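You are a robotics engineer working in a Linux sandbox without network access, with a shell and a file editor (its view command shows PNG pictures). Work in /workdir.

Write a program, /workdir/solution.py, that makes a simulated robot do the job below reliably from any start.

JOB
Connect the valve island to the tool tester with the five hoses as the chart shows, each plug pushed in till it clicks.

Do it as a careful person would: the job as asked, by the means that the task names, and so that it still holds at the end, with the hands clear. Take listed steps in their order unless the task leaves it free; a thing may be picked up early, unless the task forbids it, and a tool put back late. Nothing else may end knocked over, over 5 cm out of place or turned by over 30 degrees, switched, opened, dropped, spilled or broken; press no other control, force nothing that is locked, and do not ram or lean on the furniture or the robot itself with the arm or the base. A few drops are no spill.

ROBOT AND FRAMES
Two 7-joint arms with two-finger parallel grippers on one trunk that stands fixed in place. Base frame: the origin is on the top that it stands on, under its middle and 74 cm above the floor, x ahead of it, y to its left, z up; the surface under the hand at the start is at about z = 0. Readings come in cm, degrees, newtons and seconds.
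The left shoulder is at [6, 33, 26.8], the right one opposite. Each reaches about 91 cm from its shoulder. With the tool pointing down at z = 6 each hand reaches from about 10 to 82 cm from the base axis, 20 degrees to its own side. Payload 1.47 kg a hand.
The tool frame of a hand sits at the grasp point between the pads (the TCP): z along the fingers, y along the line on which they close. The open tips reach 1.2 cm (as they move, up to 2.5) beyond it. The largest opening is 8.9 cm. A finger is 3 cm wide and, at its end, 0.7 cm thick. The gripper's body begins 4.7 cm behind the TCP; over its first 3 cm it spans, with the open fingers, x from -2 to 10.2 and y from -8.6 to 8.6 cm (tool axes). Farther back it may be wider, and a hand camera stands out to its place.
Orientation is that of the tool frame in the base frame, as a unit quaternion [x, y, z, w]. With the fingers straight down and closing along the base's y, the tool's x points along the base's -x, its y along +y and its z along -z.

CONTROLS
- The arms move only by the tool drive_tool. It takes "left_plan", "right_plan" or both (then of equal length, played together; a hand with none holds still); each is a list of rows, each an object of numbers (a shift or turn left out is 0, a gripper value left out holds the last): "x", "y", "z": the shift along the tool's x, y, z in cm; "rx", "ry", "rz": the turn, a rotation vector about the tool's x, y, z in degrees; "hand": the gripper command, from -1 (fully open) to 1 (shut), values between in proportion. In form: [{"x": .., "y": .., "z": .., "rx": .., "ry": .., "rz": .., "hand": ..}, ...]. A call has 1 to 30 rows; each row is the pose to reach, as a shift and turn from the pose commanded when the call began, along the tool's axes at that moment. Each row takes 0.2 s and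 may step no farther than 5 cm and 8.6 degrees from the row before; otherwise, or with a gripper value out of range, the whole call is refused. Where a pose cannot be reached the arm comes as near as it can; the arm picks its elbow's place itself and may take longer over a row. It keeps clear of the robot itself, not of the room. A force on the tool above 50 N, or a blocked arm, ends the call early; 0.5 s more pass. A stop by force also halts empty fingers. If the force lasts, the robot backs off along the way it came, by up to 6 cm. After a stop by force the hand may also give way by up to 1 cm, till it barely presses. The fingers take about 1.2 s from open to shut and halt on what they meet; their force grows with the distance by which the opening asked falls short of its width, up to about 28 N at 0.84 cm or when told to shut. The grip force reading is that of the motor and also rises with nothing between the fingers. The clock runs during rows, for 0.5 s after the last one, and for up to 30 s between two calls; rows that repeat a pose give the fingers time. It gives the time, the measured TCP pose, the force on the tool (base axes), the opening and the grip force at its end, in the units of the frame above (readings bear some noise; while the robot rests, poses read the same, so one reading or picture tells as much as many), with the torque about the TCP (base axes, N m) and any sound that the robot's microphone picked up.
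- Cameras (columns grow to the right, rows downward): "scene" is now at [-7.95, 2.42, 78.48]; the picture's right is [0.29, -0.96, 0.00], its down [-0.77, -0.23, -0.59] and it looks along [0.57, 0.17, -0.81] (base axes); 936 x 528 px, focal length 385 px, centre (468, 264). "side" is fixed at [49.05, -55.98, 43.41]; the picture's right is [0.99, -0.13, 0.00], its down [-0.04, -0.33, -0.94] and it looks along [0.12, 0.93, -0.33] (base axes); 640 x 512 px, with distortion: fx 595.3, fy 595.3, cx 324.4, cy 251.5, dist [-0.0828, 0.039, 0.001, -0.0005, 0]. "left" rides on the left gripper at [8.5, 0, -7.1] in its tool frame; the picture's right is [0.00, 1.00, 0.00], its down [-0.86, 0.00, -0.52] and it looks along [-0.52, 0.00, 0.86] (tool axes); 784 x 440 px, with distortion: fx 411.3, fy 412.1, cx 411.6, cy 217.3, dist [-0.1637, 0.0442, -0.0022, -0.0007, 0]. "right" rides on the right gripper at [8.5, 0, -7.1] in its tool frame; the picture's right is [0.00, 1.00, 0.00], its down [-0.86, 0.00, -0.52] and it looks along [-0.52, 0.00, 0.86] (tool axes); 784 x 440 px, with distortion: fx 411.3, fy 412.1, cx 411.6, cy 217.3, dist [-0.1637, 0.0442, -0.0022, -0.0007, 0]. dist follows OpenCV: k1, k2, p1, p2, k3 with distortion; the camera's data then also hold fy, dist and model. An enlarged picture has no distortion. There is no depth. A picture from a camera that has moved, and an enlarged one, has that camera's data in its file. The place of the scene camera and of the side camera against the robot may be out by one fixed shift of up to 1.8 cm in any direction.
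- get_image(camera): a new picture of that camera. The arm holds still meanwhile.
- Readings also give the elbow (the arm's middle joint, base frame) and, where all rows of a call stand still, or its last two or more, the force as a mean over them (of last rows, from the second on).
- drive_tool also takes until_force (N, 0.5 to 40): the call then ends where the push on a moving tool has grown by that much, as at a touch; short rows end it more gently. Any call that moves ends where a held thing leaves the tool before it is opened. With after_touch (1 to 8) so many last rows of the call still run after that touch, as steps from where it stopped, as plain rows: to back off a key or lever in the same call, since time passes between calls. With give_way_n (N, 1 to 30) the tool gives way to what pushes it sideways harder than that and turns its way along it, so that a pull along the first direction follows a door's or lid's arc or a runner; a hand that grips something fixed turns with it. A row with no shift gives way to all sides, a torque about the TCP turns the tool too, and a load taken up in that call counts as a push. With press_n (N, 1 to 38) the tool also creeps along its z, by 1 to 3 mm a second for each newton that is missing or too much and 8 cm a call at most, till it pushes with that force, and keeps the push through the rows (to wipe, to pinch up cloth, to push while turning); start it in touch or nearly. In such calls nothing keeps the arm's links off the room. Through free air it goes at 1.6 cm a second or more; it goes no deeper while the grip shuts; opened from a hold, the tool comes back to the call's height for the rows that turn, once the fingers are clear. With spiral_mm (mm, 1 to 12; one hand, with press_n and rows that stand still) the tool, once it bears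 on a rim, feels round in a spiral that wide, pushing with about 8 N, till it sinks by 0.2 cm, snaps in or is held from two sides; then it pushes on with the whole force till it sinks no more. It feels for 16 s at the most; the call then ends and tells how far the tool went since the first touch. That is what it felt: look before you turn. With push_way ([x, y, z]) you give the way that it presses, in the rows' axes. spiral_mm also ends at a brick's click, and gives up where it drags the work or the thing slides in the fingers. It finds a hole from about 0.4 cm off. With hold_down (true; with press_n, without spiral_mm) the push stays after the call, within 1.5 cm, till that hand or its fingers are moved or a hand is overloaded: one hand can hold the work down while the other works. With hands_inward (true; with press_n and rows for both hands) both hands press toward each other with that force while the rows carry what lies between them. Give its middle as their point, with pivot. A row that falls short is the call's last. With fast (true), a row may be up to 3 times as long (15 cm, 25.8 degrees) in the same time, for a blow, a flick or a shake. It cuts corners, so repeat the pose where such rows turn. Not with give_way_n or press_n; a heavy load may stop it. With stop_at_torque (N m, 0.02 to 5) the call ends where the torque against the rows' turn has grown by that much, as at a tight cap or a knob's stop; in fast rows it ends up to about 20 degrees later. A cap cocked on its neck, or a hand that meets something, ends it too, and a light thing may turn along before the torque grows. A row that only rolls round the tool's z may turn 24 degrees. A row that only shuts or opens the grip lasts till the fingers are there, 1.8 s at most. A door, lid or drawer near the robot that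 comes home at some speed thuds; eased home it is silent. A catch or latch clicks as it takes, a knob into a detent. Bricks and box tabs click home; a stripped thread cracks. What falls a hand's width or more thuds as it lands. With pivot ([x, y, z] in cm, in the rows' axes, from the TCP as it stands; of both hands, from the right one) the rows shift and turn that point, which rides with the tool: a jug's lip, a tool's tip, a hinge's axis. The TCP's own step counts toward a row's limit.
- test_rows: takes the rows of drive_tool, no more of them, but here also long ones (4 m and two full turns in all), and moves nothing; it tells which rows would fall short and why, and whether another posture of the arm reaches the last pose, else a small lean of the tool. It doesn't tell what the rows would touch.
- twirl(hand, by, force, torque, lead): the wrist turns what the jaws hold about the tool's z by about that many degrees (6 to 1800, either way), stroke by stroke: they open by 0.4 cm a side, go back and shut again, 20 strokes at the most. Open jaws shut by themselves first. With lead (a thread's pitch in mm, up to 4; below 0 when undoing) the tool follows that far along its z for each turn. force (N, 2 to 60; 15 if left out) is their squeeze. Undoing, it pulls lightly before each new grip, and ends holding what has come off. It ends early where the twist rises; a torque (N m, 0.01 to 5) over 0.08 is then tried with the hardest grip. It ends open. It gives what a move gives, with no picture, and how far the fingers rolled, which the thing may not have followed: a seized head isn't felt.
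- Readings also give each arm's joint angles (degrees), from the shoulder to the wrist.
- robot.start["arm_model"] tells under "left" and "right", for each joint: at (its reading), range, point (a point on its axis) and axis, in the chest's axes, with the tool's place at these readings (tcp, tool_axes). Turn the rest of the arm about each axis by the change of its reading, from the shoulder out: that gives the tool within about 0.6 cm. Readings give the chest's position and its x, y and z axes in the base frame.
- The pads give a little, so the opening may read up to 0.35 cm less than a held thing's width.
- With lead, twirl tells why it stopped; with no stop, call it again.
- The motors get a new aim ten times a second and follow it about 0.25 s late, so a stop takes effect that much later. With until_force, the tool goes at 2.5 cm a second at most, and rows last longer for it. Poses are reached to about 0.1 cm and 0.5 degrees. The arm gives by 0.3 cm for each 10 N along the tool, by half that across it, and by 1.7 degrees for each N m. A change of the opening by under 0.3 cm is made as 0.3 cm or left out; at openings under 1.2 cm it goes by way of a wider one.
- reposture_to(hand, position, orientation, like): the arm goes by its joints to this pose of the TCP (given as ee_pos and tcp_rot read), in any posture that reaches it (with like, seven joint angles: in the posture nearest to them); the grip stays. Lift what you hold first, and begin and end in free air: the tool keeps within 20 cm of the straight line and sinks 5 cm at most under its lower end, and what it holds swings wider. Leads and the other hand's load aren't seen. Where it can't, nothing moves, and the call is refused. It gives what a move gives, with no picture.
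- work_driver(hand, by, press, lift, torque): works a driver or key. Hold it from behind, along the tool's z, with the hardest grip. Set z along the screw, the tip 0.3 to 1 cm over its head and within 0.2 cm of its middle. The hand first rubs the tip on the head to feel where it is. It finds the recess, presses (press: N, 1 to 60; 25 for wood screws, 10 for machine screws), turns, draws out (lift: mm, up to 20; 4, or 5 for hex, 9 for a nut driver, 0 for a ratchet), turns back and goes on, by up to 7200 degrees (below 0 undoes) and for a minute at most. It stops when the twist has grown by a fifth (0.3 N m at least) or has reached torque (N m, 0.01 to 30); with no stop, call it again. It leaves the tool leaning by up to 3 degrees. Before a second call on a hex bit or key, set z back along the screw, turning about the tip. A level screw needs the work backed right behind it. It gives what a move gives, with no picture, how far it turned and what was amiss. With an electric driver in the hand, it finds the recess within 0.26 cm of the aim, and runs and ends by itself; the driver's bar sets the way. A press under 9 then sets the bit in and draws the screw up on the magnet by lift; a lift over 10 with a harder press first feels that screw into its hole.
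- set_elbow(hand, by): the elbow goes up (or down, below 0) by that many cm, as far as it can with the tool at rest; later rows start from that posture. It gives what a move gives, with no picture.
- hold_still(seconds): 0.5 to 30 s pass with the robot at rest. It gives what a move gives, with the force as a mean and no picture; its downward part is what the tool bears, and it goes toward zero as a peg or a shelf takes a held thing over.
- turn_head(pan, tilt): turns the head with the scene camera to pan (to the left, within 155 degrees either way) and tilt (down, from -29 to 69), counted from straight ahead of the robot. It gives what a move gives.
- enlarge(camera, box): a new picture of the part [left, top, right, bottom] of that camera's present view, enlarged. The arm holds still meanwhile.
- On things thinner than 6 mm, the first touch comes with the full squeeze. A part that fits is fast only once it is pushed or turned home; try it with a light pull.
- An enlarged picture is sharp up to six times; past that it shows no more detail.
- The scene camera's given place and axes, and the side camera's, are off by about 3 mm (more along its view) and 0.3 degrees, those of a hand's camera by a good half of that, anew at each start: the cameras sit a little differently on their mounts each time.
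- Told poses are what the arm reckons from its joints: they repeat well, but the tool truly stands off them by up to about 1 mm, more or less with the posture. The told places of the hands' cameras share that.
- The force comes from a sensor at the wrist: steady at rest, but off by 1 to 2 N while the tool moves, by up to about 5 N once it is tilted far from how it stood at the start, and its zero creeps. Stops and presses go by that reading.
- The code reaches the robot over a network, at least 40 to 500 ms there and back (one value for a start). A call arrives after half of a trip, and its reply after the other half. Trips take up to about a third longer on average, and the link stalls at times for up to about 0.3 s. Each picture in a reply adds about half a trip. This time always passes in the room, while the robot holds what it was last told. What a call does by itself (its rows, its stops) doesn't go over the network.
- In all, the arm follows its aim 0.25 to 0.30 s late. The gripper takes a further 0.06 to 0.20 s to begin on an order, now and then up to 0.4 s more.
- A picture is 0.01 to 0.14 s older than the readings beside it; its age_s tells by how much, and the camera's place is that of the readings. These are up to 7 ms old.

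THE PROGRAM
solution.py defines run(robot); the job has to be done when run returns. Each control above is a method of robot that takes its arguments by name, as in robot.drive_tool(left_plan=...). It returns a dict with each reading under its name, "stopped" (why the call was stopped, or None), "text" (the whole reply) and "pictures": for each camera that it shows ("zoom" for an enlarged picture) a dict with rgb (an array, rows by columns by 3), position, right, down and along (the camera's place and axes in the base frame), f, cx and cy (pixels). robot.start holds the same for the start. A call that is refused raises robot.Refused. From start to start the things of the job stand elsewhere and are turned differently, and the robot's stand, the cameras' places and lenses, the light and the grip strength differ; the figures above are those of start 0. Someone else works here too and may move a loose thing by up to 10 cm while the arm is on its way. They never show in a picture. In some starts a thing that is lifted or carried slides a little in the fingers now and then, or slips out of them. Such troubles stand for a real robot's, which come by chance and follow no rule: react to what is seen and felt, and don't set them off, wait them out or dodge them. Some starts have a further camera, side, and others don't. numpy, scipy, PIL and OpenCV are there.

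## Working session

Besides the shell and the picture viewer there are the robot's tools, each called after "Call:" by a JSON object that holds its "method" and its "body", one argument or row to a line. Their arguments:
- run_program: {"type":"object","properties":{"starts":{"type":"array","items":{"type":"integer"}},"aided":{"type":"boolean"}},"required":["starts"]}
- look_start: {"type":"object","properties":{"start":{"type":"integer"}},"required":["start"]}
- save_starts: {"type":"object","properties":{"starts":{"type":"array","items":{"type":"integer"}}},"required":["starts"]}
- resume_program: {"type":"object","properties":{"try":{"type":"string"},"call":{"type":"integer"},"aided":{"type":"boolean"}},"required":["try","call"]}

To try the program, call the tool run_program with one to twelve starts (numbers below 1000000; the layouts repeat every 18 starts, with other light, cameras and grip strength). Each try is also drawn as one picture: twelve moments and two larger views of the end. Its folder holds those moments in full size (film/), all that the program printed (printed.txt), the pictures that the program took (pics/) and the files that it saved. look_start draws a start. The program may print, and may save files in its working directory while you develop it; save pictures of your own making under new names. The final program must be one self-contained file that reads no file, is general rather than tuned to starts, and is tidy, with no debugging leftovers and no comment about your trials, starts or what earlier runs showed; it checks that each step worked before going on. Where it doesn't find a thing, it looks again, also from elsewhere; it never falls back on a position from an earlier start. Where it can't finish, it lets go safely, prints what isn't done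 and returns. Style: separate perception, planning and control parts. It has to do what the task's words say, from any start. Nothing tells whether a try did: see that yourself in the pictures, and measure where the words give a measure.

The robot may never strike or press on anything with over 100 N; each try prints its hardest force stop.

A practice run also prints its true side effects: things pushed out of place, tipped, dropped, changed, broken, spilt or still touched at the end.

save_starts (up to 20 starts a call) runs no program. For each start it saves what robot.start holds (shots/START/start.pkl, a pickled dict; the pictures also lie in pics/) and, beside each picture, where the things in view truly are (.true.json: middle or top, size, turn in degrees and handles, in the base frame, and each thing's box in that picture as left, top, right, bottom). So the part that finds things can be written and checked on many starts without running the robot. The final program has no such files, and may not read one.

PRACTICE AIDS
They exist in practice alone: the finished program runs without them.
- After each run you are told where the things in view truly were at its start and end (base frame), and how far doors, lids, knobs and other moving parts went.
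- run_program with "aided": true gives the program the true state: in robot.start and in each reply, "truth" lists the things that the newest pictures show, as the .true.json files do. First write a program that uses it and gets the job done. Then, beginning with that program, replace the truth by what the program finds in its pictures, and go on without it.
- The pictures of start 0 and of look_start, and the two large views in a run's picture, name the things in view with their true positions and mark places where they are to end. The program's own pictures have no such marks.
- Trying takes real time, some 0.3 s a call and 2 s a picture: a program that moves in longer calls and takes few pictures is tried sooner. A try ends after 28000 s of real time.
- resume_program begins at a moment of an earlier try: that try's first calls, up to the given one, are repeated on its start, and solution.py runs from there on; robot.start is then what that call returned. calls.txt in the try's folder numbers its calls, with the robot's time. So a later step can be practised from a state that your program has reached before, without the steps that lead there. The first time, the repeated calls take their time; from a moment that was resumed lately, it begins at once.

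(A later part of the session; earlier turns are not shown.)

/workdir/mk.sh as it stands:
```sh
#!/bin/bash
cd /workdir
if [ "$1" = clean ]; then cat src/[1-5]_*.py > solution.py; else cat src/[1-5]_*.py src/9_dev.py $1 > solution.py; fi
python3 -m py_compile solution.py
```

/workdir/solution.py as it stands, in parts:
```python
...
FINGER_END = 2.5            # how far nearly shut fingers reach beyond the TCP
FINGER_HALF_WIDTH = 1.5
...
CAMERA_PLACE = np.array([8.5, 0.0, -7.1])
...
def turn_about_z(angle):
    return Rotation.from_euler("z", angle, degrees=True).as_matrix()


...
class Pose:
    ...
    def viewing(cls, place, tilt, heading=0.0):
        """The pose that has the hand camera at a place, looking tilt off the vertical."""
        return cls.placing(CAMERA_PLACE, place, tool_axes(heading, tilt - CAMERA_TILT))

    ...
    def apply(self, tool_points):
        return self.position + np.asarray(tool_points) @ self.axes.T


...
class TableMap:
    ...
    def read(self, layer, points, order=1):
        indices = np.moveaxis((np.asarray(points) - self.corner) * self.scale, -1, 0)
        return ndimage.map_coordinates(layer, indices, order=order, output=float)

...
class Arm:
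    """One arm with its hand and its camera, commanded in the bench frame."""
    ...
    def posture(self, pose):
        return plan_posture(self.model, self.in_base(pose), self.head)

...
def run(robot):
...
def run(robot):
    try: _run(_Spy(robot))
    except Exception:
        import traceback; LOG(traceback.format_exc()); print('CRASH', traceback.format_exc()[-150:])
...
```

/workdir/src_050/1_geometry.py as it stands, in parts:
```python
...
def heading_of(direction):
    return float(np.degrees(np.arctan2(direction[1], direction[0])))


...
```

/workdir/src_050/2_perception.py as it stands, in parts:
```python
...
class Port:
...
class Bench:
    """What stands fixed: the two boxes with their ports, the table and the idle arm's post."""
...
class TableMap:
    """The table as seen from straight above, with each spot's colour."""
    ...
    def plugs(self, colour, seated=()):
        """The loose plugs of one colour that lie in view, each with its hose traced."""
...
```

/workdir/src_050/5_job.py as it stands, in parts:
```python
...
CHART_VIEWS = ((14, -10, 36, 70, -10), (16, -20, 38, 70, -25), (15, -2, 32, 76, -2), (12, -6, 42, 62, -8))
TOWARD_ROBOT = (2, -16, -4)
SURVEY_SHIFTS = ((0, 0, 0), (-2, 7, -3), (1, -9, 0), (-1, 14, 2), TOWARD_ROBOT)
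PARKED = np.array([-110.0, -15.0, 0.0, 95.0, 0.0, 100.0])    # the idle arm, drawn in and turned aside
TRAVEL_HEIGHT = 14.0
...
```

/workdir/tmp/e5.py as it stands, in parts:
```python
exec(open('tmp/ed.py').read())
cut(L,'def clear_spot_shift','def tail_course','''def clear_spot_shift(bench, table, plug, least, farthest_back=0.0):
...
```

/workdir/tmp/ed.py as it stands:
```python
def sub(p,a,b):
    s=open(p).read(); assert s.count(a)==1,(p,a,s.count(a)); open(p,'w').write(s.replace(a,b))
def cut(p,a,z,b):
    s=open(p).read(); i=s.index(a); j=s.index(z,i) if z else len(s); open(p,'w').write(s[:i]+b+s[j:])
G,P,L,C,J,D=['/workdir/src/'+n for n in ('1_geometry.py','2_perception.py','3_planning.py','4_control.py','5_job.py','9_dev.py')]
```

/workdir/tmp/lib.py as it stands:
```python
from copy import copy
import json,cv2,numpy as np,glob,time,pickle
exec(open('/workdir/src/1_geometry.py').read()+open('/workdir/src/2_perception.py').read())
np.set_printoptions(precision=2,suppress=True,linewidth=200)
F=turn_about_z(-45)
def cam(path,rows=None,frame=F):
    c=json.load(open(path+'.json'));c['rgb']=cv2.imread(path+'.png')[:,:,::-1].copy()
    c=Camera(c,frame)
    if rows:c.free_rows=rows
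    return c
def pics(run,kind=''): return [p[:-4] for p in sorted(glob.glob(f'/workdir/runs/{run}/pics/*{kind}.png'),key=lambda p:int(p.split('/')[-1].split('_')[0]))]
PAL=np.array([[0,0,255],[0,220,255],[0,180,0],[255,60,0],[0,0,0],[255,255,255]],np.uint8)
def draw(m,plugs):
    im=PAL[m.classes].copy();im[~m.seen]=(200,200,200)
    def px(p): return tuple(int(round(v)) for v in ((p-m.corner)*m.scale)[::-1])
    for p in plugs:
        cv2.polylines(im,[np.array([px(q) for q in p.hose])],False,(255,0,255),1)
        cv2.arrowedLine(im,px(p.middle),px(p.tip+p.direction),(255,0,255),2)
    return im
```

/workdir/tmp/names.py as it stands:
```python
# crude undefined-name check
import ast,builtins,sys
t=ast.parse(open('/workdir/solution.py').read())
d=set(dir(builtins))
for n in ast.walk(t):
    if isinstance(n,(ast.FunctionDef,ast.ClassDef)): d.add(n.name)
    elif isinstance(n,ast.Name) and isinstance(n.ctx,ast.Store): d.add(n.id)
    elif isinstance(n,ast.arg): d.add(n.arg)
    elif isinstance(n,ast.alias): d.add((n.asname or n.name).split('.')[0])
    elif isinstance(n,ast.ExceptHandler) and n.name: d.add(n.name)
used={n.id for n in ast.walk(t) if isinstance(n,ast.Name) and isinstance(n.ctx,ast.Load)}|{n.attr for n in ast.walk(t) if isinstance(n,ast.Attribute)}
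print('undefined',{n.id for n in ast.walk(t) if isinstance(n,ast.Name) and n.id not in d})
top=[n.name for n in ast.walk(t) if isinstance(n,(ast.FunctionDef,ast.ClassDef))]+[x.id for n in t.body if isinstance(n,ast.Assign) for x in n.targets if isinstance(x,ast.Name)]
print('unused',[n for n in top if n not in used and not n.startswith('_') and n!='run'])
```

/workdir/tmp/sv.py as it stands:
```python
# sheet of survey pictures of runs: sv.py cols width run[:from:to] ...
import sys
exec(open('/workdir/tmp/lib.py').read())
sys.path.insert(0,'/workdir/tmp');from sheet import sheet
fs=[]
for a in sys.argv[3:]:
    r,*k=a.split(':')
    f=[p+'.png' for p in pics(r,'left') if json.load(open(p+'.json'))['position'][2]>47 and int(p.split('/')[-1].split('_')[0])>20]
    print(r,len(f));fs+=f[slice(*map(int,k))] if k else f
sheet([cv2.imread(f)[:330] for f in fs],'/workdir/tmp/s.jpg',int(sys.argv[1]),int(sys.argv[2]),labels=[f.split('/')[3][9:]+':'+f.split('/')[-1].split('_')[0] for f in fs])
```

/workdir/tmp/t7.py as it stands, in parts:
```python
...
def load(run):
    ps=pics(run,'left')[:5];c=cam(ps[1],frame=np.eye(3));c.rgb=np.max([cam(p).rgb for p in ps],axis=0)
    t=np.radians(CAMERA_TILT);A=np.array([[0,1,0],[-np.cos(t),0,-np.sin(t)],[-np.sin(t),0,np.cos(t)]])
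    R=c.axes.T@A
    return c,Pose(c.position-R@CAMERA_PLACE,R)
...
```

View /workdir/tmp/s.jpg

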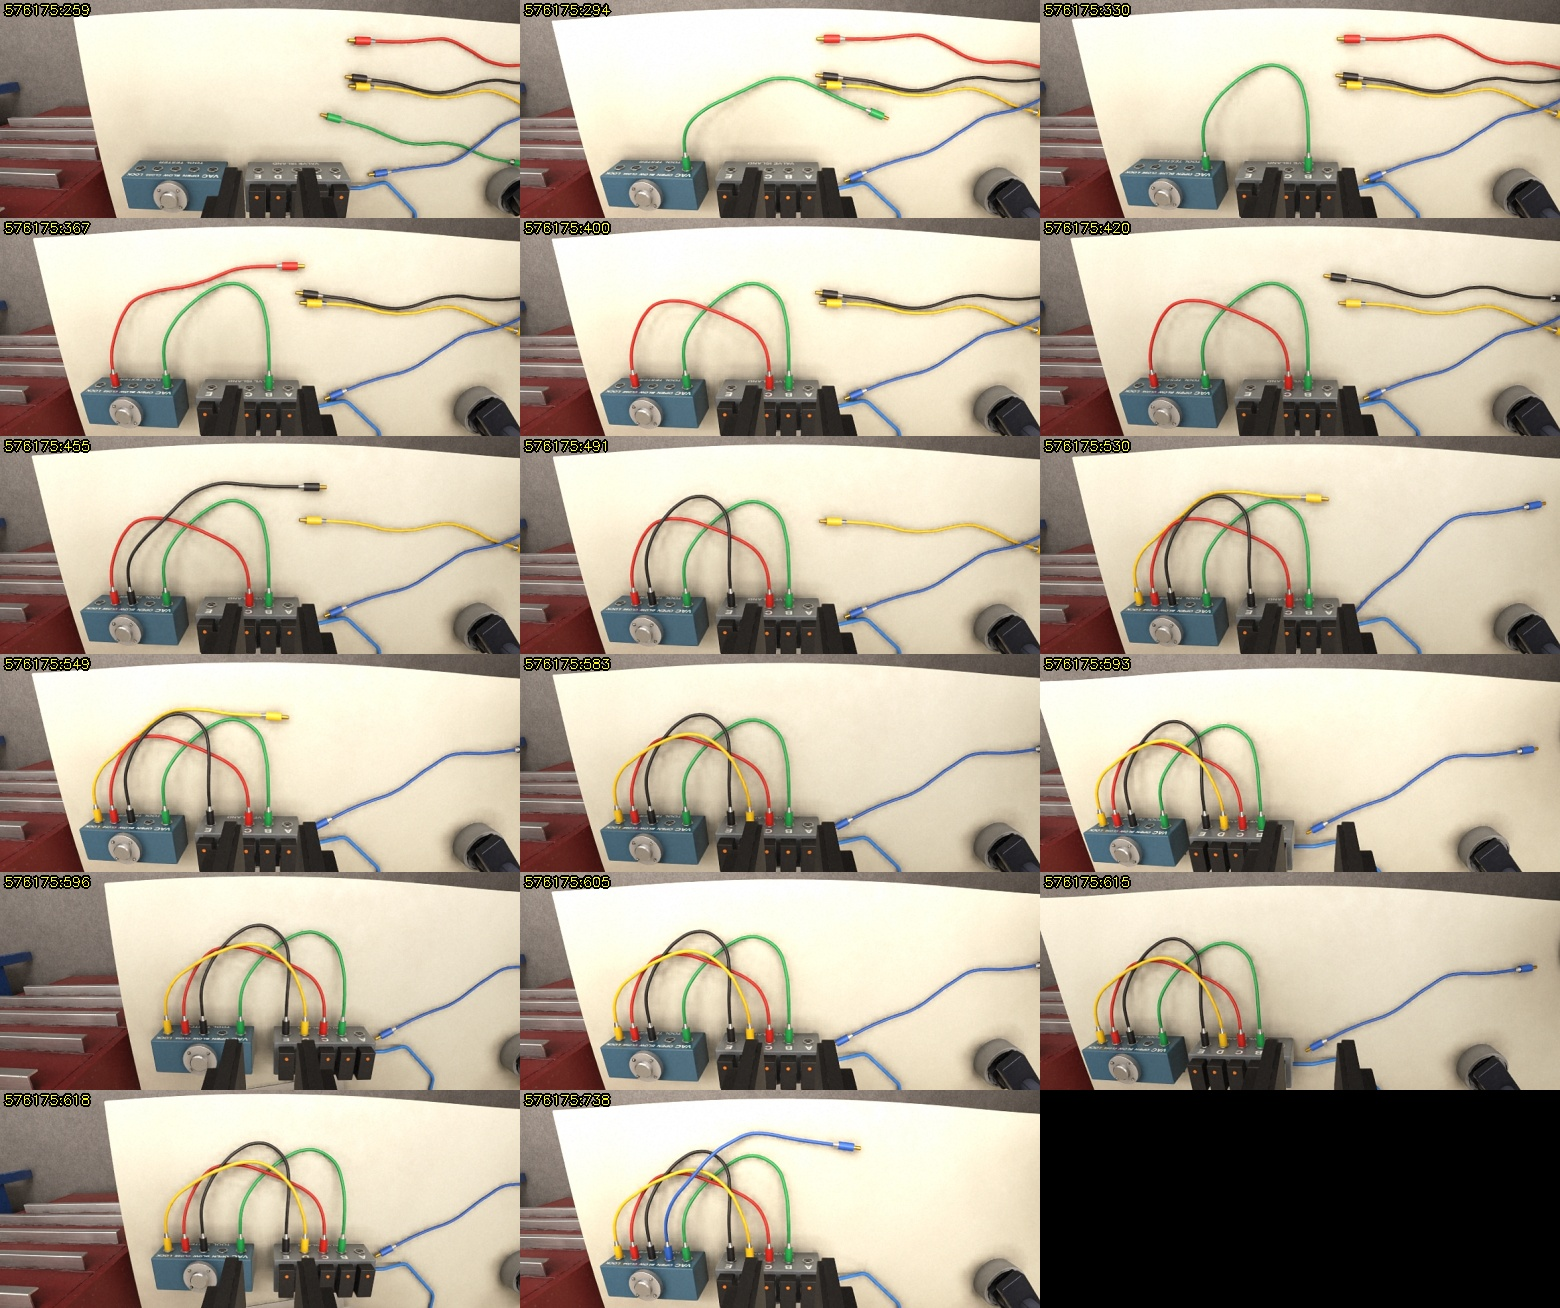

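```bash
cd /workdir; sed -n '/^class Bench/,$p' src/2_perception.py; sed -n '/^class Bench/,/^class [A-AC-Z]/p' src/1_geometry.py | head -70
```

```text
class Bench:
    """What stands fixed: the two boxes with their ports, the table and the idle arm's post."""

    def __init__(self, rows, post):
        self.rows, self.post = rows, post
        self.ports = [port for row in rows for port in row]
        self.face = max(port.place[0] for port in self.ports)
        self.first, self.last = self.ports[0].place[1], self.ports[-1].place[1]
        self.blocks = []
        for row in rows:
            (x, left, z), right = row[0].place, row[-1].place[1]
            self.blocks.append(np.array([[x - 10, left - 2.4, -5], [x + 0.1, right + 2.4, z + 4.0]]))
            self.blocks.append(np.array([[x - 10, left - 1.6, -5], [x - 0.5, right + 1.6, z + 7.3]]))
        self.front = self.end = np.inf      # the table's edges in x and in y

    def row_of(self, port):
        return next(row for row in self.rows if port in row)

    def inside_table(self, points):
        """How far points lie within the table's edges."""
        return ((self.front, self.end) - np.asarray(points)[..., :2]).min(axis=-1)

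    def shows(self, points, eye):
        """Which points are on the table, and not behind a box as seen from an eye."""
        shown = (self.inside_table(points) > -0.5) & (points[..., 0] > self.face - 6)
        for block in self.blocks:
            entry, leave = (block[:, None, None] - eye) / (points - eye + 1e-9)
            entry, leave = np.minimum(entry, leave).max(axis=-1), np.maximum(entry, leave).min(axis=-1)
            shown &= entry > np.minimum(leave, 1.0)
        return shown

    def clearance(self, points):
        """The least distance from some points to the boxes."""
        return min(np.linalg.norm(np.maximum(np.maximum(low - points, points - high), 0), axis=-1).min()
                   for low, high in self.blocks)


@dataclass(eq=False)
class Plug:
    colour: int
    middle: np.ndarray          # of its body
    direction: np.ndarray       # toward its tip
    hose: np.ndarray = field(default=None, repr=False)      # points along its hose
    covered: float = 0.0        # how much of that hose lies under other hoses

    @property
    def tip(self):
        return self.middle + self.direction * (BODY_LENGTH / 2 + NIPPLE_LENGTH)

    @property
    def is_far_end(self):
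        """Whether it points along the bench, away from the robot."""
        return self.direction[1] > -0.2


def patch_points(along, across):
    """Points of a rectangle in a plug's or a finger's own axes."""
    return np.array([(a, b) for a in np.linspace(*along) for b in across])


def placed(points, middle, direction):
    """Such points on the table, for one or for many places and directions."""
    middle, direction = np.asarray(middle)[..., None, :], np.asarray(direction)[..., None, :]
    return middle + points[:, :1] * direction + points[:, 1:] * (direction[..., ::-1] * (-1, 1))


class TableMap:
    """The table as seen from straight above, with each spot's colour."""

    TRACE_STEP = 0.4
    BODY = patch_points((-1.3, 1.3, 9), (-0.58, -0.3, 0.3, 0.58))
    NIPPLE = patch_points((1.95, 2.5, 3), (-0.15, 0.15))
    TAIL = patch_points((-4.4, -2.9, 4), (-0.12, 0.12))
    AHEAD = patch_points((3.3, 4.5, 4), (-0.12, 0.12))
    FERRULE = patch_points((-2.05, -1.85, 2), (-0.1, 0.1))
    AROUND = np.vstack([patch_points((-1.1, 1.1, 4), (-0.92, 0.92)),
                        patch_points((1.7, 2.0, 2), (-0.58, 0.58)),
                        patch_points((-2.0, -1.7, 2), (-0.62, 0.62))])

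    def __init__(self, camera, bench, corner, size, scale):
        self.corner, self.scale, self.eye = np.asarray(corner, float), scale, camera.position
        xs, ys = (np.arange(int(length * scale)) / scale for length in size)
        points = grid([*self.corner, BODY_WIDTH / 2], [1, 0, 0], xs, [0, 1, 0], ys)
        colours, seen = camera.sample(points)
        self.seen = seen & bench.shows(points, camera.position)
        self.on_table = bench.inside_table(points) > 0.3
        white = white_of(colours[self.seen] if self.seen.any() else colours)
        classes = np.where(self.seen, classify(*balanced(colours, white, self.seen, 3.5 * scale)), PLAIN)
        # Thin dark lines are shadows, and thin pale lines in black are highlights.
        black = closed(opened(classes == BLACK, 0.3 * scale), 0.7 * scale)
        self.classes = np.where(np.isin(classes, (BLACK, PLAIN)), np.where(black, BLACK, PLAIN), classes)
        self.bulky = opened(self.classes != PLAIN, 1.05 * scale)
        self.layers = [ndimage.gaussian_filter((self.classes == colour).astype(np.float32), 0.09 * scale)
                       for colour in range(len(COLOURS))]
        self.things = sum(self.layers)

    def read(self, layer, points, order=1):
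        indices = np.moveaxis((np.asarray(points) - self.corner) * self.scale, -1, 0)
        return ndimage.map_coordinates(layer, indices, order=order, output=float)

    def sees(self, points):
        return self.read(self.seen, points, order=0) > 0

    def others(self, colour, points):
        """How far each point is taken up by something of another colour."""
        return self.read(self.things, points) - self.read(self.layers[colour], points)

    def plug_score(self, colour, middles, directions):
        def share(layer, points):
            return self.read(layer, placed(points, middles, directions)).mean(axis=-1)

        own = self.layers[colour]
        body = 0.7 * share(own, self.BODY) + 0.3 * share(self.things, self.BODY)
        return (body - 0.7 * share(own, self.AROUND) + 0.25 * share(self.layers[BRASS], self.NIPPLE)
                + 0.15 * share(own, self.TAIL) - 0.15 * share(own, self.FERRULE) - 0.3 * share(own, self.AHEAD))

    def fit_plug(self, colour, middle):
        """The best fit of a plug near a place: its score and the plug."""
        heading, score = 0.0, 0.0
        for reach, turn, turns in ((0.6, 180.0, 31), (0.24, 12.0, 9), (0.08, 4.0, 9)):
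            steps = np.linspace(-reach, reach, 7)
            dx, dy, dh = (part.ravel() for part in np.meshgrid(steps, steps, np.linspace(-turn, turn, turns)))
            middles = middle + np.column_stack([dx, dy])
            scores = self.plug_score(colour, middles, direction_of(heading + dh).T)
            best = scores.argmax()
            middle, heading, score = middles[best], heading + dh[best], scores[best]
        return score, Plug(colour, middle, direction_of(heading))

    def seated_plug(self, colour, port):
        """The plug in a port, at the place on the map where it shows."""
        middle = port.place + (BODY_LENGTH / 2, 0, 0)
        sight = (middle - self.eye) / (middle - self.eye)[2]
        return Plug(colour, (middle + sight * (BODY_WIDTH / 2 - middle[2]))[:2], np.array([-1.0, 0.0]))

    def plugs(self, colour, seated=()):
        """The loose plugs of one colour that lie in view, each with its hose traced."""
        bulk = ndimage.gaussian_filter(self.layers[colour], 0.5 * self.scale)
        peaks = (bulk == ndimage.maximum_filter(bulk, int(1.5 * self.scale))) & (bulk > 0.52) & self.on_table
        peaks = sorted(np.argwhere(peaks), key=lambda peak: -bulk[tuple(peak)])[:8]
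        fits = [self.fit_plug(colour, self.corner + peak / self.scale) for peak in peaks]
        found = []
        for score, plug in sorted(fits, key=lambda fit: -fit[0]):
            taken = [point for other in found for point in (other.middle, *other.hose[:-15])]
            apart = (all(np.linalg.norm(plug.middle - point) > 1.3 for point in taken)
                     and all(np.linalg.norm(plug.middle - other.middle) > 3.5 for other in seated))
            if score > 0.75 and apart and len(found) + len(seated) < 2:
                self.trace(plug)
                found.append(plug)
        return found

    def trace(self, plug):
        """Follow a plug's hose as far as it is in view, also under other hoses."""
        own = self.layers[plug.colour]
        point, heading = plug.middle - 2.4 * plug.direction, heading_of(-plug.direction)
        turns, ahead = np.arange(-16.0, 16.1, 2.0), np.array([0.4, 0.9, 1.4, 2.0])
        path, last_seen = [point], 0
        while len(path) * self.TRACE_STEP < HOSE_LENGTH - 5 and (len(path) - last_seen) * self.TRACE_STEP < 8:
            directions = direction_of(heading + turns).T
            points = placed(np.array([(a, b) for a in ahead for b in (-0.2, 0, 0.2)]), point, directions)
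            scores = (self.read(own, points) + 0.2 * self.read(self.things, points)).mean(axis=-1)
            best = np.argmax(scores - 0.004 * np.abs(turns))
            point, heading = point + self.TRACE_STEP * directions[best], heading + turns[best]
            path.append(point)
            if self.read(own, [point])[0] > 0.5:
                last_seen = len(path)
        plug.hose = np.array(path[:max(last_seen, 1)])
        plug.covered = self.TRACE_STEP * float((self.others(plug.colour, plug.hose) > 0.5).sum())

    def hose_at(self, colour, spot):
        """The middle and the direction of a hose near a spot, or None."""
        points = self.corner + np.argwhere(self.classes == colour) / self.scale
        for _ in range(2):
            near = points[np.linalg.norm(points - spot, axis=1) < 1.9]
            if not 1.0 < len(near) / self.scale ** 2 < 3.4:
                return None
            spot = near.mean(axis=0)
        direction = np.linalg.eigh(np.cov(near.T))[1][:, 1]
        slant = (spot - self.eye[:2]) / self.eye[2]
        return spot + slant * (BODY_WIDTH - HOSE_WIDTH) / 2, direction


def table_edge(camera, origin, outward, along):
    """How far outward from an origin the table ends: where the colour of a strip changes for good."""
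    distances = np.arange(0.0, 40.0, 0.2)
    colours, seen = camera.sample(grid(origin, outward, distances, along, np.arange(0.0, 20.0, 0.5)))
    count = np.argmin(np.r_[seen.all(axis=1), False])
    if count < 20:
        return np.inf
    profile = ndimage.median_filter(np.log(np.median(colours[:count], axis=1) + 10), (3, 1), mode="nearest")
    profile = ndimage.grey_closing(np.pad(profile, ((0, 25), (0, 0)), "edge"), (25, 1))
    change = np.linalg.norm(profile[6:] - profile[:-6], axis=1)
    sharp = np.flatnonzero(change > max(0.15, 0.4 * change.max()))
    return distances[sharp[0] + 5] if len(sharp) else np.inf


def table_edges(camera, bench):
    """The x of the table's front edge and the y of its end beyond the boxes."""
    x, y = bench.face + 4, bench.last - 6
    return (x + table_edge(camera, [x, bench.first - 15, 0], [1, 0, 0], [0, 1, 0]),
            y + table_edge(camera, [x, y, 0], [0, 1, 0], [1, 0, 0]))


def slid_tip(tip, slide):
    """The likeliest place of a held plug's tip that the camera has seen slide along the tool's x."""
    sight = tip - CAMERA_PLACE
    return tip + slide * np.array([0.4, 0.0, -0.6 * sight[2] / sight[0]])


def held_tip(camera, hand, depth):
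    """Where along the tool's x the held plug's nipple ends, if its axis lies at that depth."""
    along = np.arange(-5.5, -1.0, 0.02)
    points = hand.apply(grid([0, 0, depth], [1, 0, 0], along, [0, 1, 0], np.arange(-0.6, 0.61, 0.04)))
    colours = cv2.GaussianBlur(camera.sample(points)[0], (0, 0), 1.2)
    red, green, blue = np.moveaxis(colours + 4.0, -1, 0)
    brass = (blue < 0.58 * green) & (green < 1.05 * red) & (green > 0.5 * red)
    filled = np.maximum.accumulate(brass, axis=1) & np.maximum.accumulate(brass[:, ::-1], axis=1)[:, ::-1]
    stretches, _ = ndimage.label(ndimage.median_filter(filled.sum(axis=1) * 0.04, 7) > 0.35)
    starts = [rows.start for rows, in ndimage.find_objects(stretches) if rows.stop - rows.start > 10]
    return along[starts[-1]] if starts and starts[-1] > 0 else None
```

```bash
cd /workdir; awk '/take green \[1[67]\.[0-9]+ +18\./{f=1} f' runs/050_start604911/log.txt | cut -c1-190 | head -60; python3 tmp/sv.py 3 520 050_start604911:3:12 050_start304041:4:16
```

```text
## take green [17.04 18.26] r13.1 h76  HOIST
203 316.5 travel<look_again<g p [17.05 18.21 12.5 ] h76 F [-0.21  0.35  0.4 ] w 2.32 q [163, 34, -105, 143, 41, 55, 58]
204 get_image look<look_again<g<take
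   again [-0.34 -0.11] dh 0.2
205 318.6 follow<take<g p [16.67 18.22 10.  ] h76 F [-0.14  0.42  0.7 ] w 1.73 q [160, 32, -100, 144, 43, 50, 58]
206 320.0 follow<touch_down<take p [16.77 18.15  4.15] h76 F [-0.    0.28  0.5 ] w 1.73 q [144, 29, -80, 145, 48, 39, 55]
207 322.4 nudge<touch_down<take p [16.74 18.13  2.5 ] h76 F [-0.71  0.28  1.2 ] w 1.73 q  stopped in row 9 (left hand): the force on the tool changed by as much as was asked; the commanded p
208 323.6 nudge<touch_down<take p [16.72 18.15  2.67] h76 F [-0.21  0.21  0.6 ] w 1.73 q 
209 325.2 nudge<close_on<take p [16.72 18.14  2.66] h76 F [-0.35  0.21  0.65] w 0.56 q 
210 326.4 follow<draw_aside<stage_one p [16.67 18.1   7.51] h76 F [-0.21  0.21  0.4 ] w 0.56 q [155, 29, -93, 146, 43, 44, 59]
211 327.8 follow<travel<glide p [16.71 18.15 13.62] h77 F [-0.21  0.64  0.2 ] w 0.56 q [165, 35, -108, 142, 40, 57, 61]
212 329.2 follow<travel<glide p [16.69 18.11 19.65] h80 F [-0.35  0.35  0.1 ] w 0.56 q [165, 45, -116, 137, 41, 72, 60]
213 330.6 follow<travel<glide p [16.69 18.14 25.76] h81 F [-0.    0.28  0.2 ] w 0.56 q [162, 48, -122, 129, 39, 84, 59]
214 335.0 travel<glide<draw_aside p [16.67 18.12 31.85] h83 F [-0.35  0.21  0.  ] w 0.56 q [40, -22, 16, 123, 6, 78, 91]
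215 REFUSED reposture_to travel<glide<draw_aside it found no way there; nothing moved
216 336.7 follow<travel<glide p [16.68 18.15 37.85] h84 F [-0.42  0.57 -0.4 ] w 0.56 q [39, -20, 16, 112, 5, 88, 93]
217 REFUSED reposture_to travel<glide<draw_aside it found no way there; nothing moved
218 338.3 follow<travel<glide p [17.41 24.35 37.91] h86 F [-0.    0.57 -0.2 ] w 0.56 q [35, -21, 10, 112, 4, 87, 86]
219 REFUSED reposture_to travel<glide<draw_aside it found no way there; nothing moved
220 340.0 follow<travel<glide p [18.01 30.46 37.9 ] h88 F [-0.14  0.28 -0.2 ] w 0.56 q [32, -19, 6, 111, 2, 88, 81]
221 REFUSED reposture_to travel<glide<draw_aside it found no way there; nothing moved
222 341.6 follow<travel<glide p [18.7  36.7  37.96] h89 F [-0.71  0.28 -0.2 ] w 0.56 q [29, -16, 1, 109, 0, 87, 75]
223 REFUSED reposture_to travel<glide<draw_aside it found no way there; nothing moved
224 343.2 follow<travel<glide p [19.37 42.84 37.88] h91 F [-0.07  0.07 -0.2 ] w 0.56 q [26, -11, -2, 104, 0, 87, 69]
225 REFUSED reposture_to travel<glide<draw_aside it found no way there; nothing moved
226 344.9 follow<travel<glide p [20.07 49.06 37.89] h92 F [-0.28  0.14 -0.4 ] w 0.56 q [22, -5, -6, 98, 0, 87, 63]
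227 REFUSED reposture_to travel<glide<draw_aside it found no way there; nothing moved
228 346.5 follow<travel<glide p [20.21 42.88 35.93] h93 F [-0.14  0.42 -0.1 ] w 0.56 q [25, -10, -1, 106, 0, 84, 71]
229 REFUSED reposture_to travel<glide<draw_aside it found no way there; nothing moved
230 348.1 follow<travel<glide p [20.41 36.92 33.97] h93 F [-0.42  0.99  0.2 ] w 0.56 q [28, -14, 3, 113, 0, 80, 78]
231 REFUSED reposture_to travel<glide<draw_aside it found no way there; nothing moved
232 349.8 follow<travel<glide p [20.53 30.91 31.87] h92 F [-0.28  0.28  0.2 ] w 0.56 q [31, -16, 8, 118, 2, 77, 85]
233 REFUSED reposture_to travel<glide<draw_aside it found no way there; nothing moved
234 351.4 follow<travel<glide p [20.74 26.11 28.16] h92 F [-0.35  0.35  0.2 ] w 0.56 q [33, -15, 12, 123, 3, 71, 91]
235 355.2 travel<glide<draw_aside p [20.97 21.37 24.34] h92 F [-0.35  0.21 -0.3 ] w 0.56 q [153, 39, -114, 125, 36, 76, 70]
236 356.6 travel<glide<draw_aside p [21.21 16.55 20.45] h92 F [0.14 0.42 0.  ] w 0.56 q [159, 32, -108, 128, 33, 67, 80]
237 357.8 travel<glide<draw_aside p [21.38 12.82 16.13] h93 F [-0.35  0.21  0.1 ] w 0.56 q [158, 24, -97, 130, 29, 57, 89]
238 359.2 travel<glide<draw_aside p [21.55  9.1  11.82] h93 F [-0.14  0.42  0.1 ] w 0.56 q [142, 17, -74, 130, 22, 47, 100]
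239 361.1 travel<glide<draw_aside p [21.71  5.3   7.53] h93 F [-0.35  0.21 -0.2 ] w 0.51 q [103, 14, -29, 128, 11, 39, 113]
240 362.1 travel<glide<draw_aside p [21.71  4.33  7.5 ] h93 F [-0.35  0.07 -0.2 ] w 0.51 q [103, 15, -29, 127, 11, 39, 113]
241 365.1 nudge<lay_down<draw_aside p [21.74  4.33  2.97] h93 F [-0.35 -0.07  1.7 ] w 0.56 q  stopped in row 5 (left hand): the force on the tool changed by as much as was asked; the command
242 366.5 nudge<grip<lay_down p [21.76  4.34  3.  ] h93 F [0.11 0.28 1.4 ] w 1.73 q 
243 367.7 nudge<lay_down<draw_aside p [21.69  4.33  4.18] h93 F [-0.57  0.28  0.  ] w 1.76 q 
244 369.1 nudge<grip<lay_down p [21.7   4.32  4.17] h93 F [-0.62  0.25 -0.05] w 4.24 q 
245 370.7 follow<rise<survey p [21.72  4.41 14.01] h93 F [-0.35  0.21  0.1 ] w 2.43 q [103, 7, -29, 124, 4, 49, 118]
246 375.1 travel<survey<handle_next p [22.92 46.29 41.56] h0 F [-0.42  0.42 -0.2 ] w 2.43 q [100, 43, -120, 95, 47, 101, -58]
247 get_image look<survey<handle_next<advance
   plugs red [([30.25, 39.59], 91, 94, 0.0)]
   plugs yellow [([19.17, 44.81], -103, 105, 0.0)]
   plugs green [([17.65, 39.54], 93, 94, 0.0)]
   plugs blue [([22.17, 39.36], 95, 94, 3.2)]
   plugs black [([24.07, 39.41], 84, 94, 0.0)]
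   port 3 [ 7.02 54.02  4.32]
## take yellow [19.36 45.64] r3.5 h77  
248 378.2 travel<look_again<g p [19.73 47.26 12.54] h77 F [-0.49  0.35  0.2 ] w 2.43 q [92, 57, -93, 122, 60, 83, 4]
249 get_image look<look_again<g<take
   plugs yellow [([18.94, 44.94], -103, 16, 0.0)]
   again [-0.24  0.12] dh 0.0
250 379.8 follow<take<g p [19.42 47.07 10.16] h77 F [-0.71  0.14 -0.1 ] w 2.43 q [92, 58, -90, 124, 63, 80, 3]
251 381.2 follow<touch_down<take p [19.24 46.25  4.26] h77 F [-0.49  0.35 -0.3 ] w 2.43 q [90, 61, -82, 127, 70, 75, 1]
050_start604911 19
050_start304041 22
```

View /workdir/tmp/s.jpg

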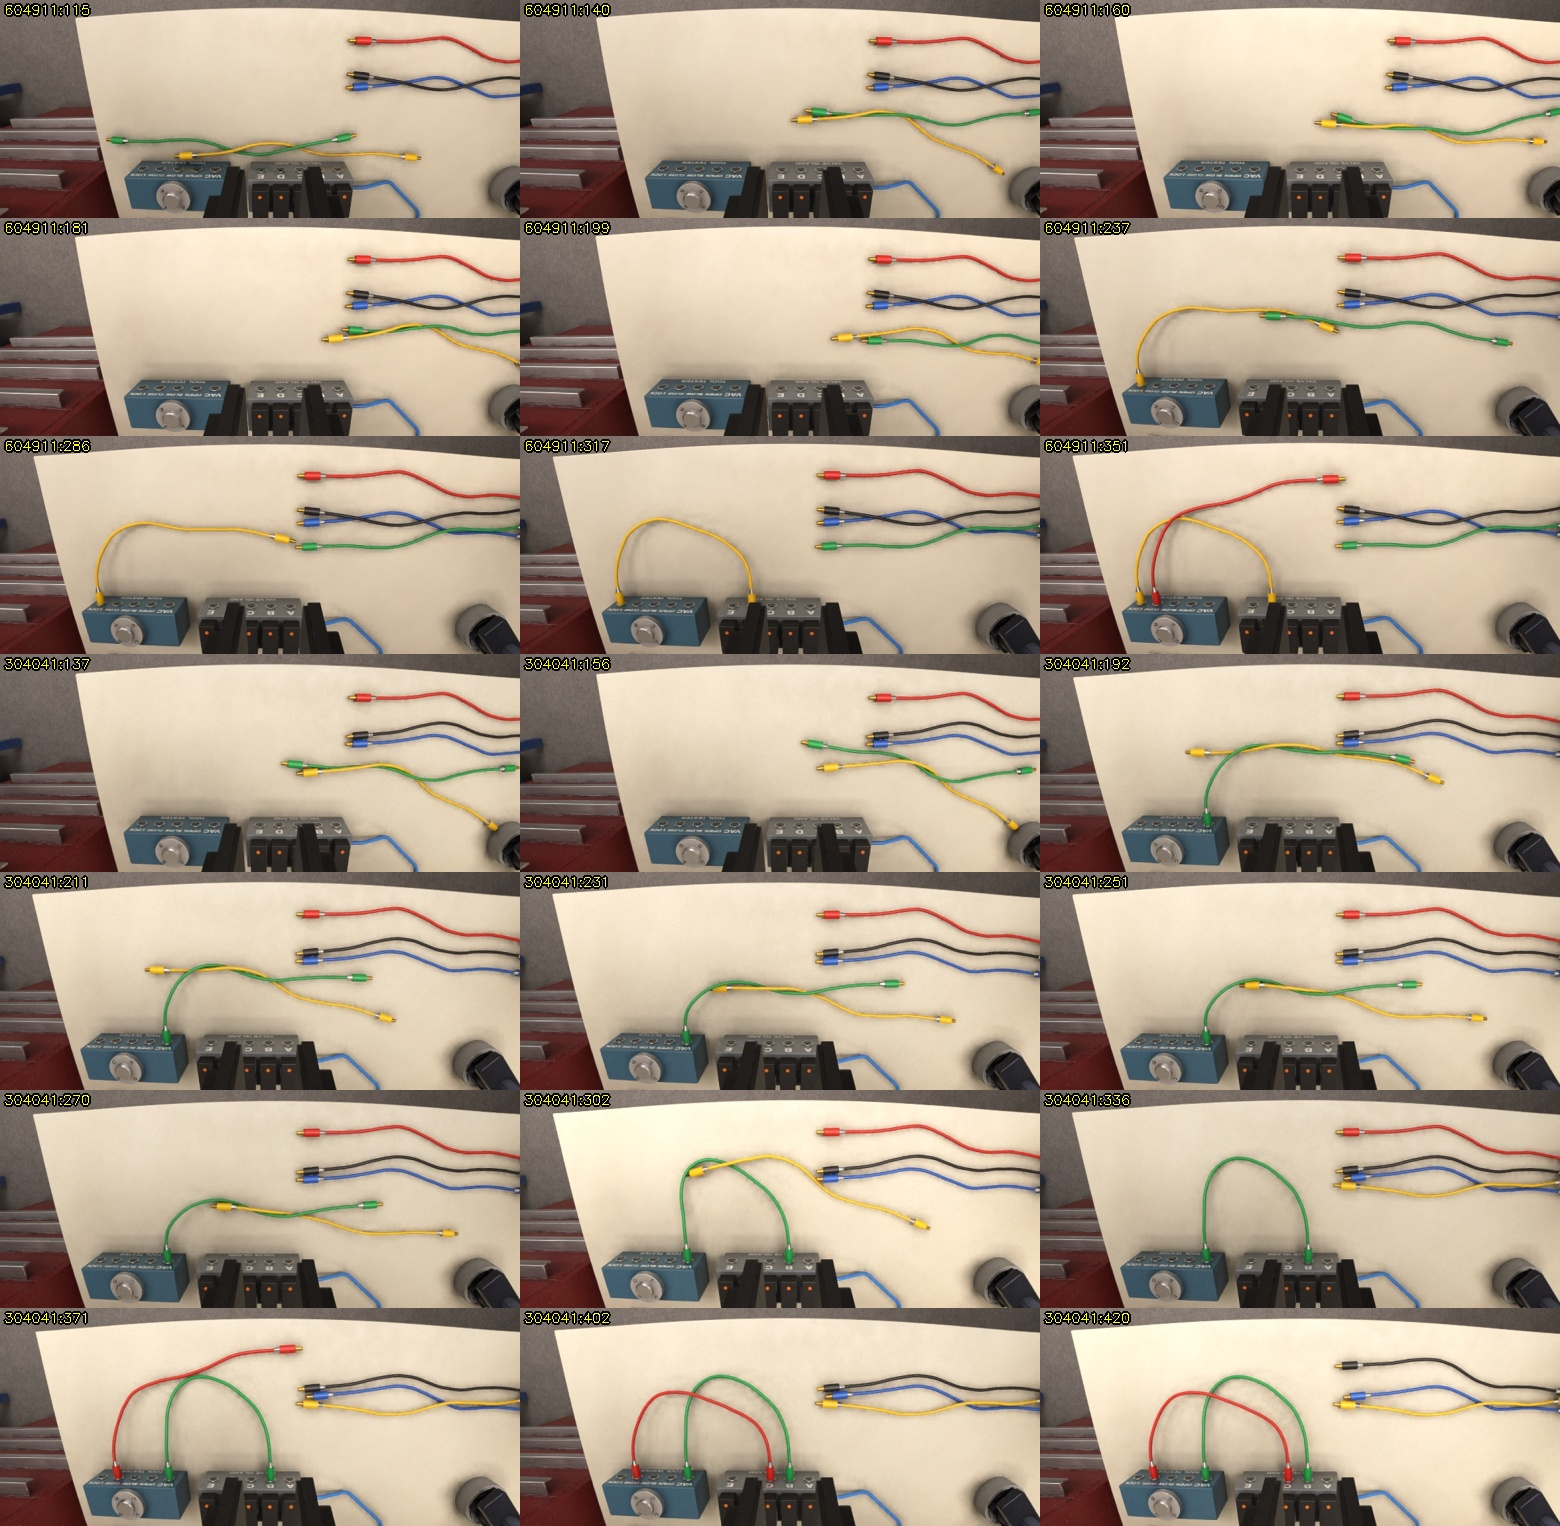

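```bash
cd /workdir; cat > tmp/flips.py <<'E'
import sys,glob,re,numpy as np
for pat in sys.argv[1:]:
  for f in sorted(glob.glob(f'runs/{pat}*/log.txt')):
    last=None
    for l in open(f):
        m=re.search(r'^(\d+) \S+ (\S+) p (\[[^]]*\]) .* w ([\d.]+) q \[([-\d, ]+)\]',l)
        if not m: continue
        q=np.array(eval(m[5]));w=float(m[4])
        if last is not None and np.abs(q-last)[:3].max()>100 and int(m[1])>25:
            print(f.split('/')[1],m[1],m[2],m[3],'HELD' if w<1.65 else '',last.tolist()[:3],q.tolist()[:3])
        last=q
E
python3 tmp/flips.py 032 033 035 050 | cut -c1-150
```

```text
032_start117 463 travel<look_again<g [11.82 20.79 12.51]  [100, 44, -120] [38, -22, 20]
032_start156 164 travel<look_again<g [10.9  20.93 12.53]  [78, 41, -109] [40, -24, 17]
032_start156 211 travel<survey<handle_next [22.81 55.38 41.53]  [34, -27, 17] [79, 41, -109]
033_start115 102 travel<survey<handle_next [22.55 60.38 41.53]  [167, 54, -119] [65, 40, -101]
033_start152 472 travel<look_again<g [11.   24.88 12.53]  [100, 44, -120] [32, -25, 18]
035_start103 436 travel<glide<draw_aside [20.41 13.72 20.95] HELD [161, 37, -115] [66, -8, -1]
035_start104 337 travel<look_again<g [13.64 20.87 12.47]  [100, 43, -120] [56, -16, 0]
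035_start104 351 travel<survey<handle_next [22.79 46.29 41.53]  [52, -11, 3] [100, 44, -120]
035_start105 611 travel<look_again<g [12.01 21.91 12.5 ]  [100, 43, -120] [36, -22, 19]
035_start106 134 travel<survey<handle_next [22.77 60.33 41.58]  [167, 54, -118] [65, 40, -100]
035_start110 509 travel<look_again<g [15.94 16.74 12.43]  [115, 41, -123] [59, -10, 2]
035_start110 525 travel<survey<handle_next [22.74 41.41 41.56]  [59, -5, 8] [115, 41, -123]
035_start111 133 travel<look_again<g [14.   18.13 12.54]  [78, 41, -109] [59, -15, 1]
035_start114 441 travel<look_again<g [11.32 20.95 12.5 ]  [100, 44, -120] [38, -23, 19]
050_start118492 135 travel<survey<handle_next [22.8  60.34 41.56]  [167, 54, -118] [65, 40, -101]
050_start118492 386 travel<look_again<g [11.41 17.56 12.45]  [89, 42, -114] [65, -20, -2]
050_start118492 401 travel<glide<draw_aside [15.64 30.32 40.26] HELD [32, -27, 13] [139, 46, -133]
050_start407347 102 travel<survey<handle_next [22.78 60.26 41.53]  [166, 55, -118] [65, 40, -101]
050_start447511 459 travel<look_again<g [12.69 14.65 12.52]  [100, 44, -120] [68, -15, -1]
050_start604911 133 travel<look_again<g [14.05 19.37 12.51]  [78, 41, -109] [56, -15, 2]
050_start604911 149 travel<survey<handle_next [22.96 55.25 41.53]  [59, -4, 11] [79, 41, -109]
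050_start604911 214 travel<glide<draw_aside [16.67 18.12 31.85] HELD [162, 48, -122] [40, -22, 16]
050_start604911 235 travel<glide<draw_aside [20.97 21.37 24.34] HELD [33, -15, 12] [153, 39, -114]
050_start653229 455 travel<look_again<g [12.23 18.84 12.49]  [100, 44, -120] [58, -19, 1]
```

```bash
cd /workdir; cat tmp/lib.py | head -40; cat > tmp/t60.py <<'E'
exec(open('/workdir/tmp/lib.py').read())
import pickle
exec(open('/workdir/solution.py').read().split('class _Spy')[0].split('def run(robot)')[0])
st=pickle.load(open('/workdir/shots/3/start.pkl','rb'))
class R: start=st
arm=Arm(R,'left',turn_about_z(-45))
for first in (38.3,43.3,48.3):
  for d in (3,12):
    for sh in ((0,0,0),(-2,7,-3),(1,-9,0),(-6,-7,-1),(-7,-9,0),(2,-16,-4)):
        place=np.array([6.8+23,first+d,50.])+sh
        pose=Pose.viewing(place,21); q=arm.posture(pose)
        eye=pose.apply(CAMERA_PLACE); tip=pose.apply([FINGER_HALF_WIDTH+0.2,0,FINGER_END+0.1])
        lim=eye+(tip-eye)*(0.75-eye[2])/(tip-eye)[2]
        print(first,d,sh,'limit x %.1f'%lim[0],None if q is None else np.round(q).astype(int).tolist())
E
python3 tmp/t60.py
```

```text
from copy import copy
import json,cv2,numpy as np,glob,time,pickle
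exec(open('/workdir/src/1_geometry.py').read()+open('/workdir/src/2_perception.py').read())
np.set_printoptions(precision=2,suppress=True,linewidth=200)
F=turn_about_z(-45)
def cam(path,rows=None,frame=F):
    c=json.load(open(path+'.json'));c['rgb']=cv2.imread(path+'.png')[:,:,::-1].copy()
    c=Camera(c,frame)
    if rows:c.free_rows=rows
    return c
def pics(run,kind=''): return [p[:-4] for p in sorted(glob.glob(f'/workdir/runs/{run}/pics/*{kind}.png'),key=lambda p:int(p.split('/')[-1].split('_')[0]))]
PAL=np.array([[0,0,255],[0,220,255],[0,180,0],[255,60,0],[0,0,0],[255,255,255]],np.uint8)
def draw(m,plugs):
    im=PAL[m.classes].copy();im[~m.seen]=(200,200,200)
    def px(p): return tuple(int(round(v)) for v in ((p-m.corner)*m.scale)[::-1])
    for p in plugs:
        cv2.polylines(im,[np.array([px(q) for q in p.hose])],False,(255,0,255),1)
        cv2.arrowedLine(im,px(p.middle),px(p.tip+p.direction),(255,0,255),2)
    return im
38.3 3 (0, 0, 0) limit x 6.9 [115, 41, -124, 100, 42, 97, -51]
38.3 3 (-2, 7, -3) limit x 6.3 [99, 48, -122, 103, 50, 100, -65]
38.3 3 (1, -9, 0) limit x 7.9 [131, 42, -126, 102, 40, 95, -39]
38.3 3 (-6, -7, -1) limit x 1.4 [141, 47, -139, 115, 37, 96, -45]
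38.3 3 (-7, -9, 0) limit x -0.1 [140, 52, -141, 114, 39, 101, -46]
38.3 3 (2, -16, -4) limit x 10.8 [142, 44, -124, 109, 41, 89, -30]
38.3 12 (0, 0, 0) limit x 6.9 [90, 45, -117, 91, 51, 103, -63]
38.3 12 (-2, 7, -3) limit x 6.3 [78, 46, -112, 92, 54, 102, -72]
38.3 12 (1, -9, 0) limit x 7.9 [109, 46, -123, 98, 48, 101, -54]
38.3 12 (-6, -7, -1) limit x 1.4 [127, 40, -135, 110, 36, 94, -55]
38.3 12 (-7, -9, 0) limit x -0.1 [133, 41, -139, 111, 34, 95, -52]
38.3 12 (2, -16, -4) limit x 10.8 [133, 39, -123, 108, 38, 87, -39]
43.3 3 (0, 0, 0) limit x 6.9 [99, 46, -121, 95, 49, 102, -60]
43.3 3 (-2, 7, -3) limit x 6.3 [87, 47, -117, 97, 52, 101, -70]
43.3 3 (1, -9, 0) limit x 7.9 [122, 42, -124, 100, 42, 96, -45]
43.3 3 (-6, -7, -1) limit x 1.4 [137, 42, -139, 113, 34, 93, -49]
43.3 3 (-7, -9, 0) limit x -0.1 [136, 46, -140, 113, 37, 98, -50]
43.3 3 (2, -16, -4) limit x 10.8 [135, 44, -124, 109, 42, 90, -37]
43.3 12 (0, 0, 0) limit x 6.9 [78, 44, -111, 85, 53, 105, -67]
43.3 12 (-2, 7, -3) limit x 6.3 [65, 46, -105, 84, 56, 103, -74]
43.3 12 (1, -9, 0) limit x 7.9 [98, 45, -119, 94, 50, 102, -59]
43.3 12 (-6, -7, -1) limit x 1.4 [102, 48, -129, 105, 47, 103, -68]
43.3 12 (-7, -9, 0) limit x -0.1 [114, 44, -133, 107, 41, 100, -63]
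43.3 12 (2, -16, -4) limit x 10.8 [123, 38, -120, 106, 39, 88, -45]
48.3 3 (0, 0, 0) limit x 6.9 [88, 45, -116, 90, 51, 104, -64]
48.3 3 (-2, 7, -3) limit x 6.3 [75, 46, -111, 90, 54, 102, -73]
48.3 3 (1, -9, 0) limit x 7.9 [107, 46, -122, 97, 48, 102, -55]
48.3 3 (-6, -7, -1) limit x 1.4 [118, 44, -133, 109, 41, 98, -60]
48.3 3 (-7, -9, 0) limit x -0.1 [131, 41, -138, 110, 34, 95, -54]
48.3 3 (2, -16, -4) limit x 10.8 [131, 39, -123, 108, 38, 87, -40]
48.3 12 (0, 0, 0) limit x 6.9 [64, 44, -104, 77, 55, 106, -69]
48.3 12 (-2, 7, -3) limit x 6.3 [51, 46, -98, 74, 58, 104, -75]
48.3 12 (1, -9, 0) limit x 7.9 [86, 45, -114, 88, 52, 104, -63]
48.3 12 (-6, -7, -1) limit x 1.4 [90, 47, -123, 99, 49, 104, -73]
48.3 12 (-7, -9, 0) limit x -0.1 [95, 47, -127, 101, 48, 105, -72]
48.3 12 (2, -16, -4) limit x 10.8 [103, 48, -118, 101, 51, 97, -58]
```

```bash
cd /workdir; cat > tmp/t61.py <<'E'
exec(open('/workdir/tmp/lib.py').read())
n=0
for run in sorted(glob.glob('/workdir/runs/050*')):
    r=run.split('/')[-1]; lay=int(r.split('start')[1])%18
    dy={2:-5,7:5,16:5}.get(lay,0)
    b=Bench([[Port(p+(0,dy,0)) for p in np.linspace(r_[:3],r_[3:],5)] for r_ in [[6.8,43.3,4.25,6.8,57.7,4.25],[6.8,66.35,4.25,6.8,80.7,4.25]]],np.array([27.6,-19,0]));b.front,b.end=35.2,92
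    fs=[p for p in pics(r,'left') if json.load(open(p+'.json'))['position'][2]>45 and int(p.split('/')[-1].split('_')[0])>20]
    for p in fs[::3]:
        c=cam(p);m=TableMap(c,b,(0.8,c.position[1]-46),(42,96),10);n+=1
        for pl in m.plugs(3):
            if pl.middle[0]<7.5 and pl.middle[1]<b.first-2: print(p[-30:],pl.middle,heading_of(pl.direction),len(pl.hose))
print(n)
E
python3 tmp/t61.py
```

```text
/050_start576175/pics/218_left [ 6.73 37.35] 99.0 104
/050_start576175/pics/259_left [ 4.37 32.65] 98.0 59
/050_start576175/pics/296_left [ 3.82 33.4 ] 115.0 104
/050_start576175/pics/367_left [ 3.72 33.25] 115.0 86
/050_start576175/pics/402_left [ 3.82 33.46] 116.00000000000001 104
/050_start576175/pics/455_left [ 3.72 33.26] 115.0 86
/050_start576175/pics/493_left [ 3.82 33.41] 116.00000000000001 104
/050_start576175/pics/588_left [ 5.3  36.24] 119.99999999999999 77
/050_start576175/pics/596_left [ 5.3  36.13] 119.99999999999999 58
/050_start576175/pics/605_left [ 5.35 36.37] 119.99999999999999 95
88
```

```bash
cd /workdir; python3 - <<'E'
exec(open('tmp/ed.py').read())
sub(J,"""TOWARD_ROBOT = (2, -16, -4)
SURVEY_SHIFTS = ((0, 0, 0), (-2, 7, -3), (1, -9, 0), (-1, 14, 2), TOWARD_ROBOT)""","""TOWARD_ROBOT = (2, -16, -4)
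BESIDE_BOXES = (-6, -7, -1)
SURVEY_SHIFTS = ((0, 0, 0), (-2, 7, -3), BESIDE_BOXES, (-1, 14, 2), TOWARD_ROBOT)""")
E
./mk.sh; python3 tmp/names.py; python3 -c "
import random
random.seed(51)
print([random.randrange(1000,55000)*18+l for l in (0,1,4,6,8,10,11,12,14,17,3,13)])"
```

```text
undefined set()
unused []
[305262, 610417, 669496, 209022, 308294, 986752, 290963, 669558, 319802, 486773, 664779, 564907]
```

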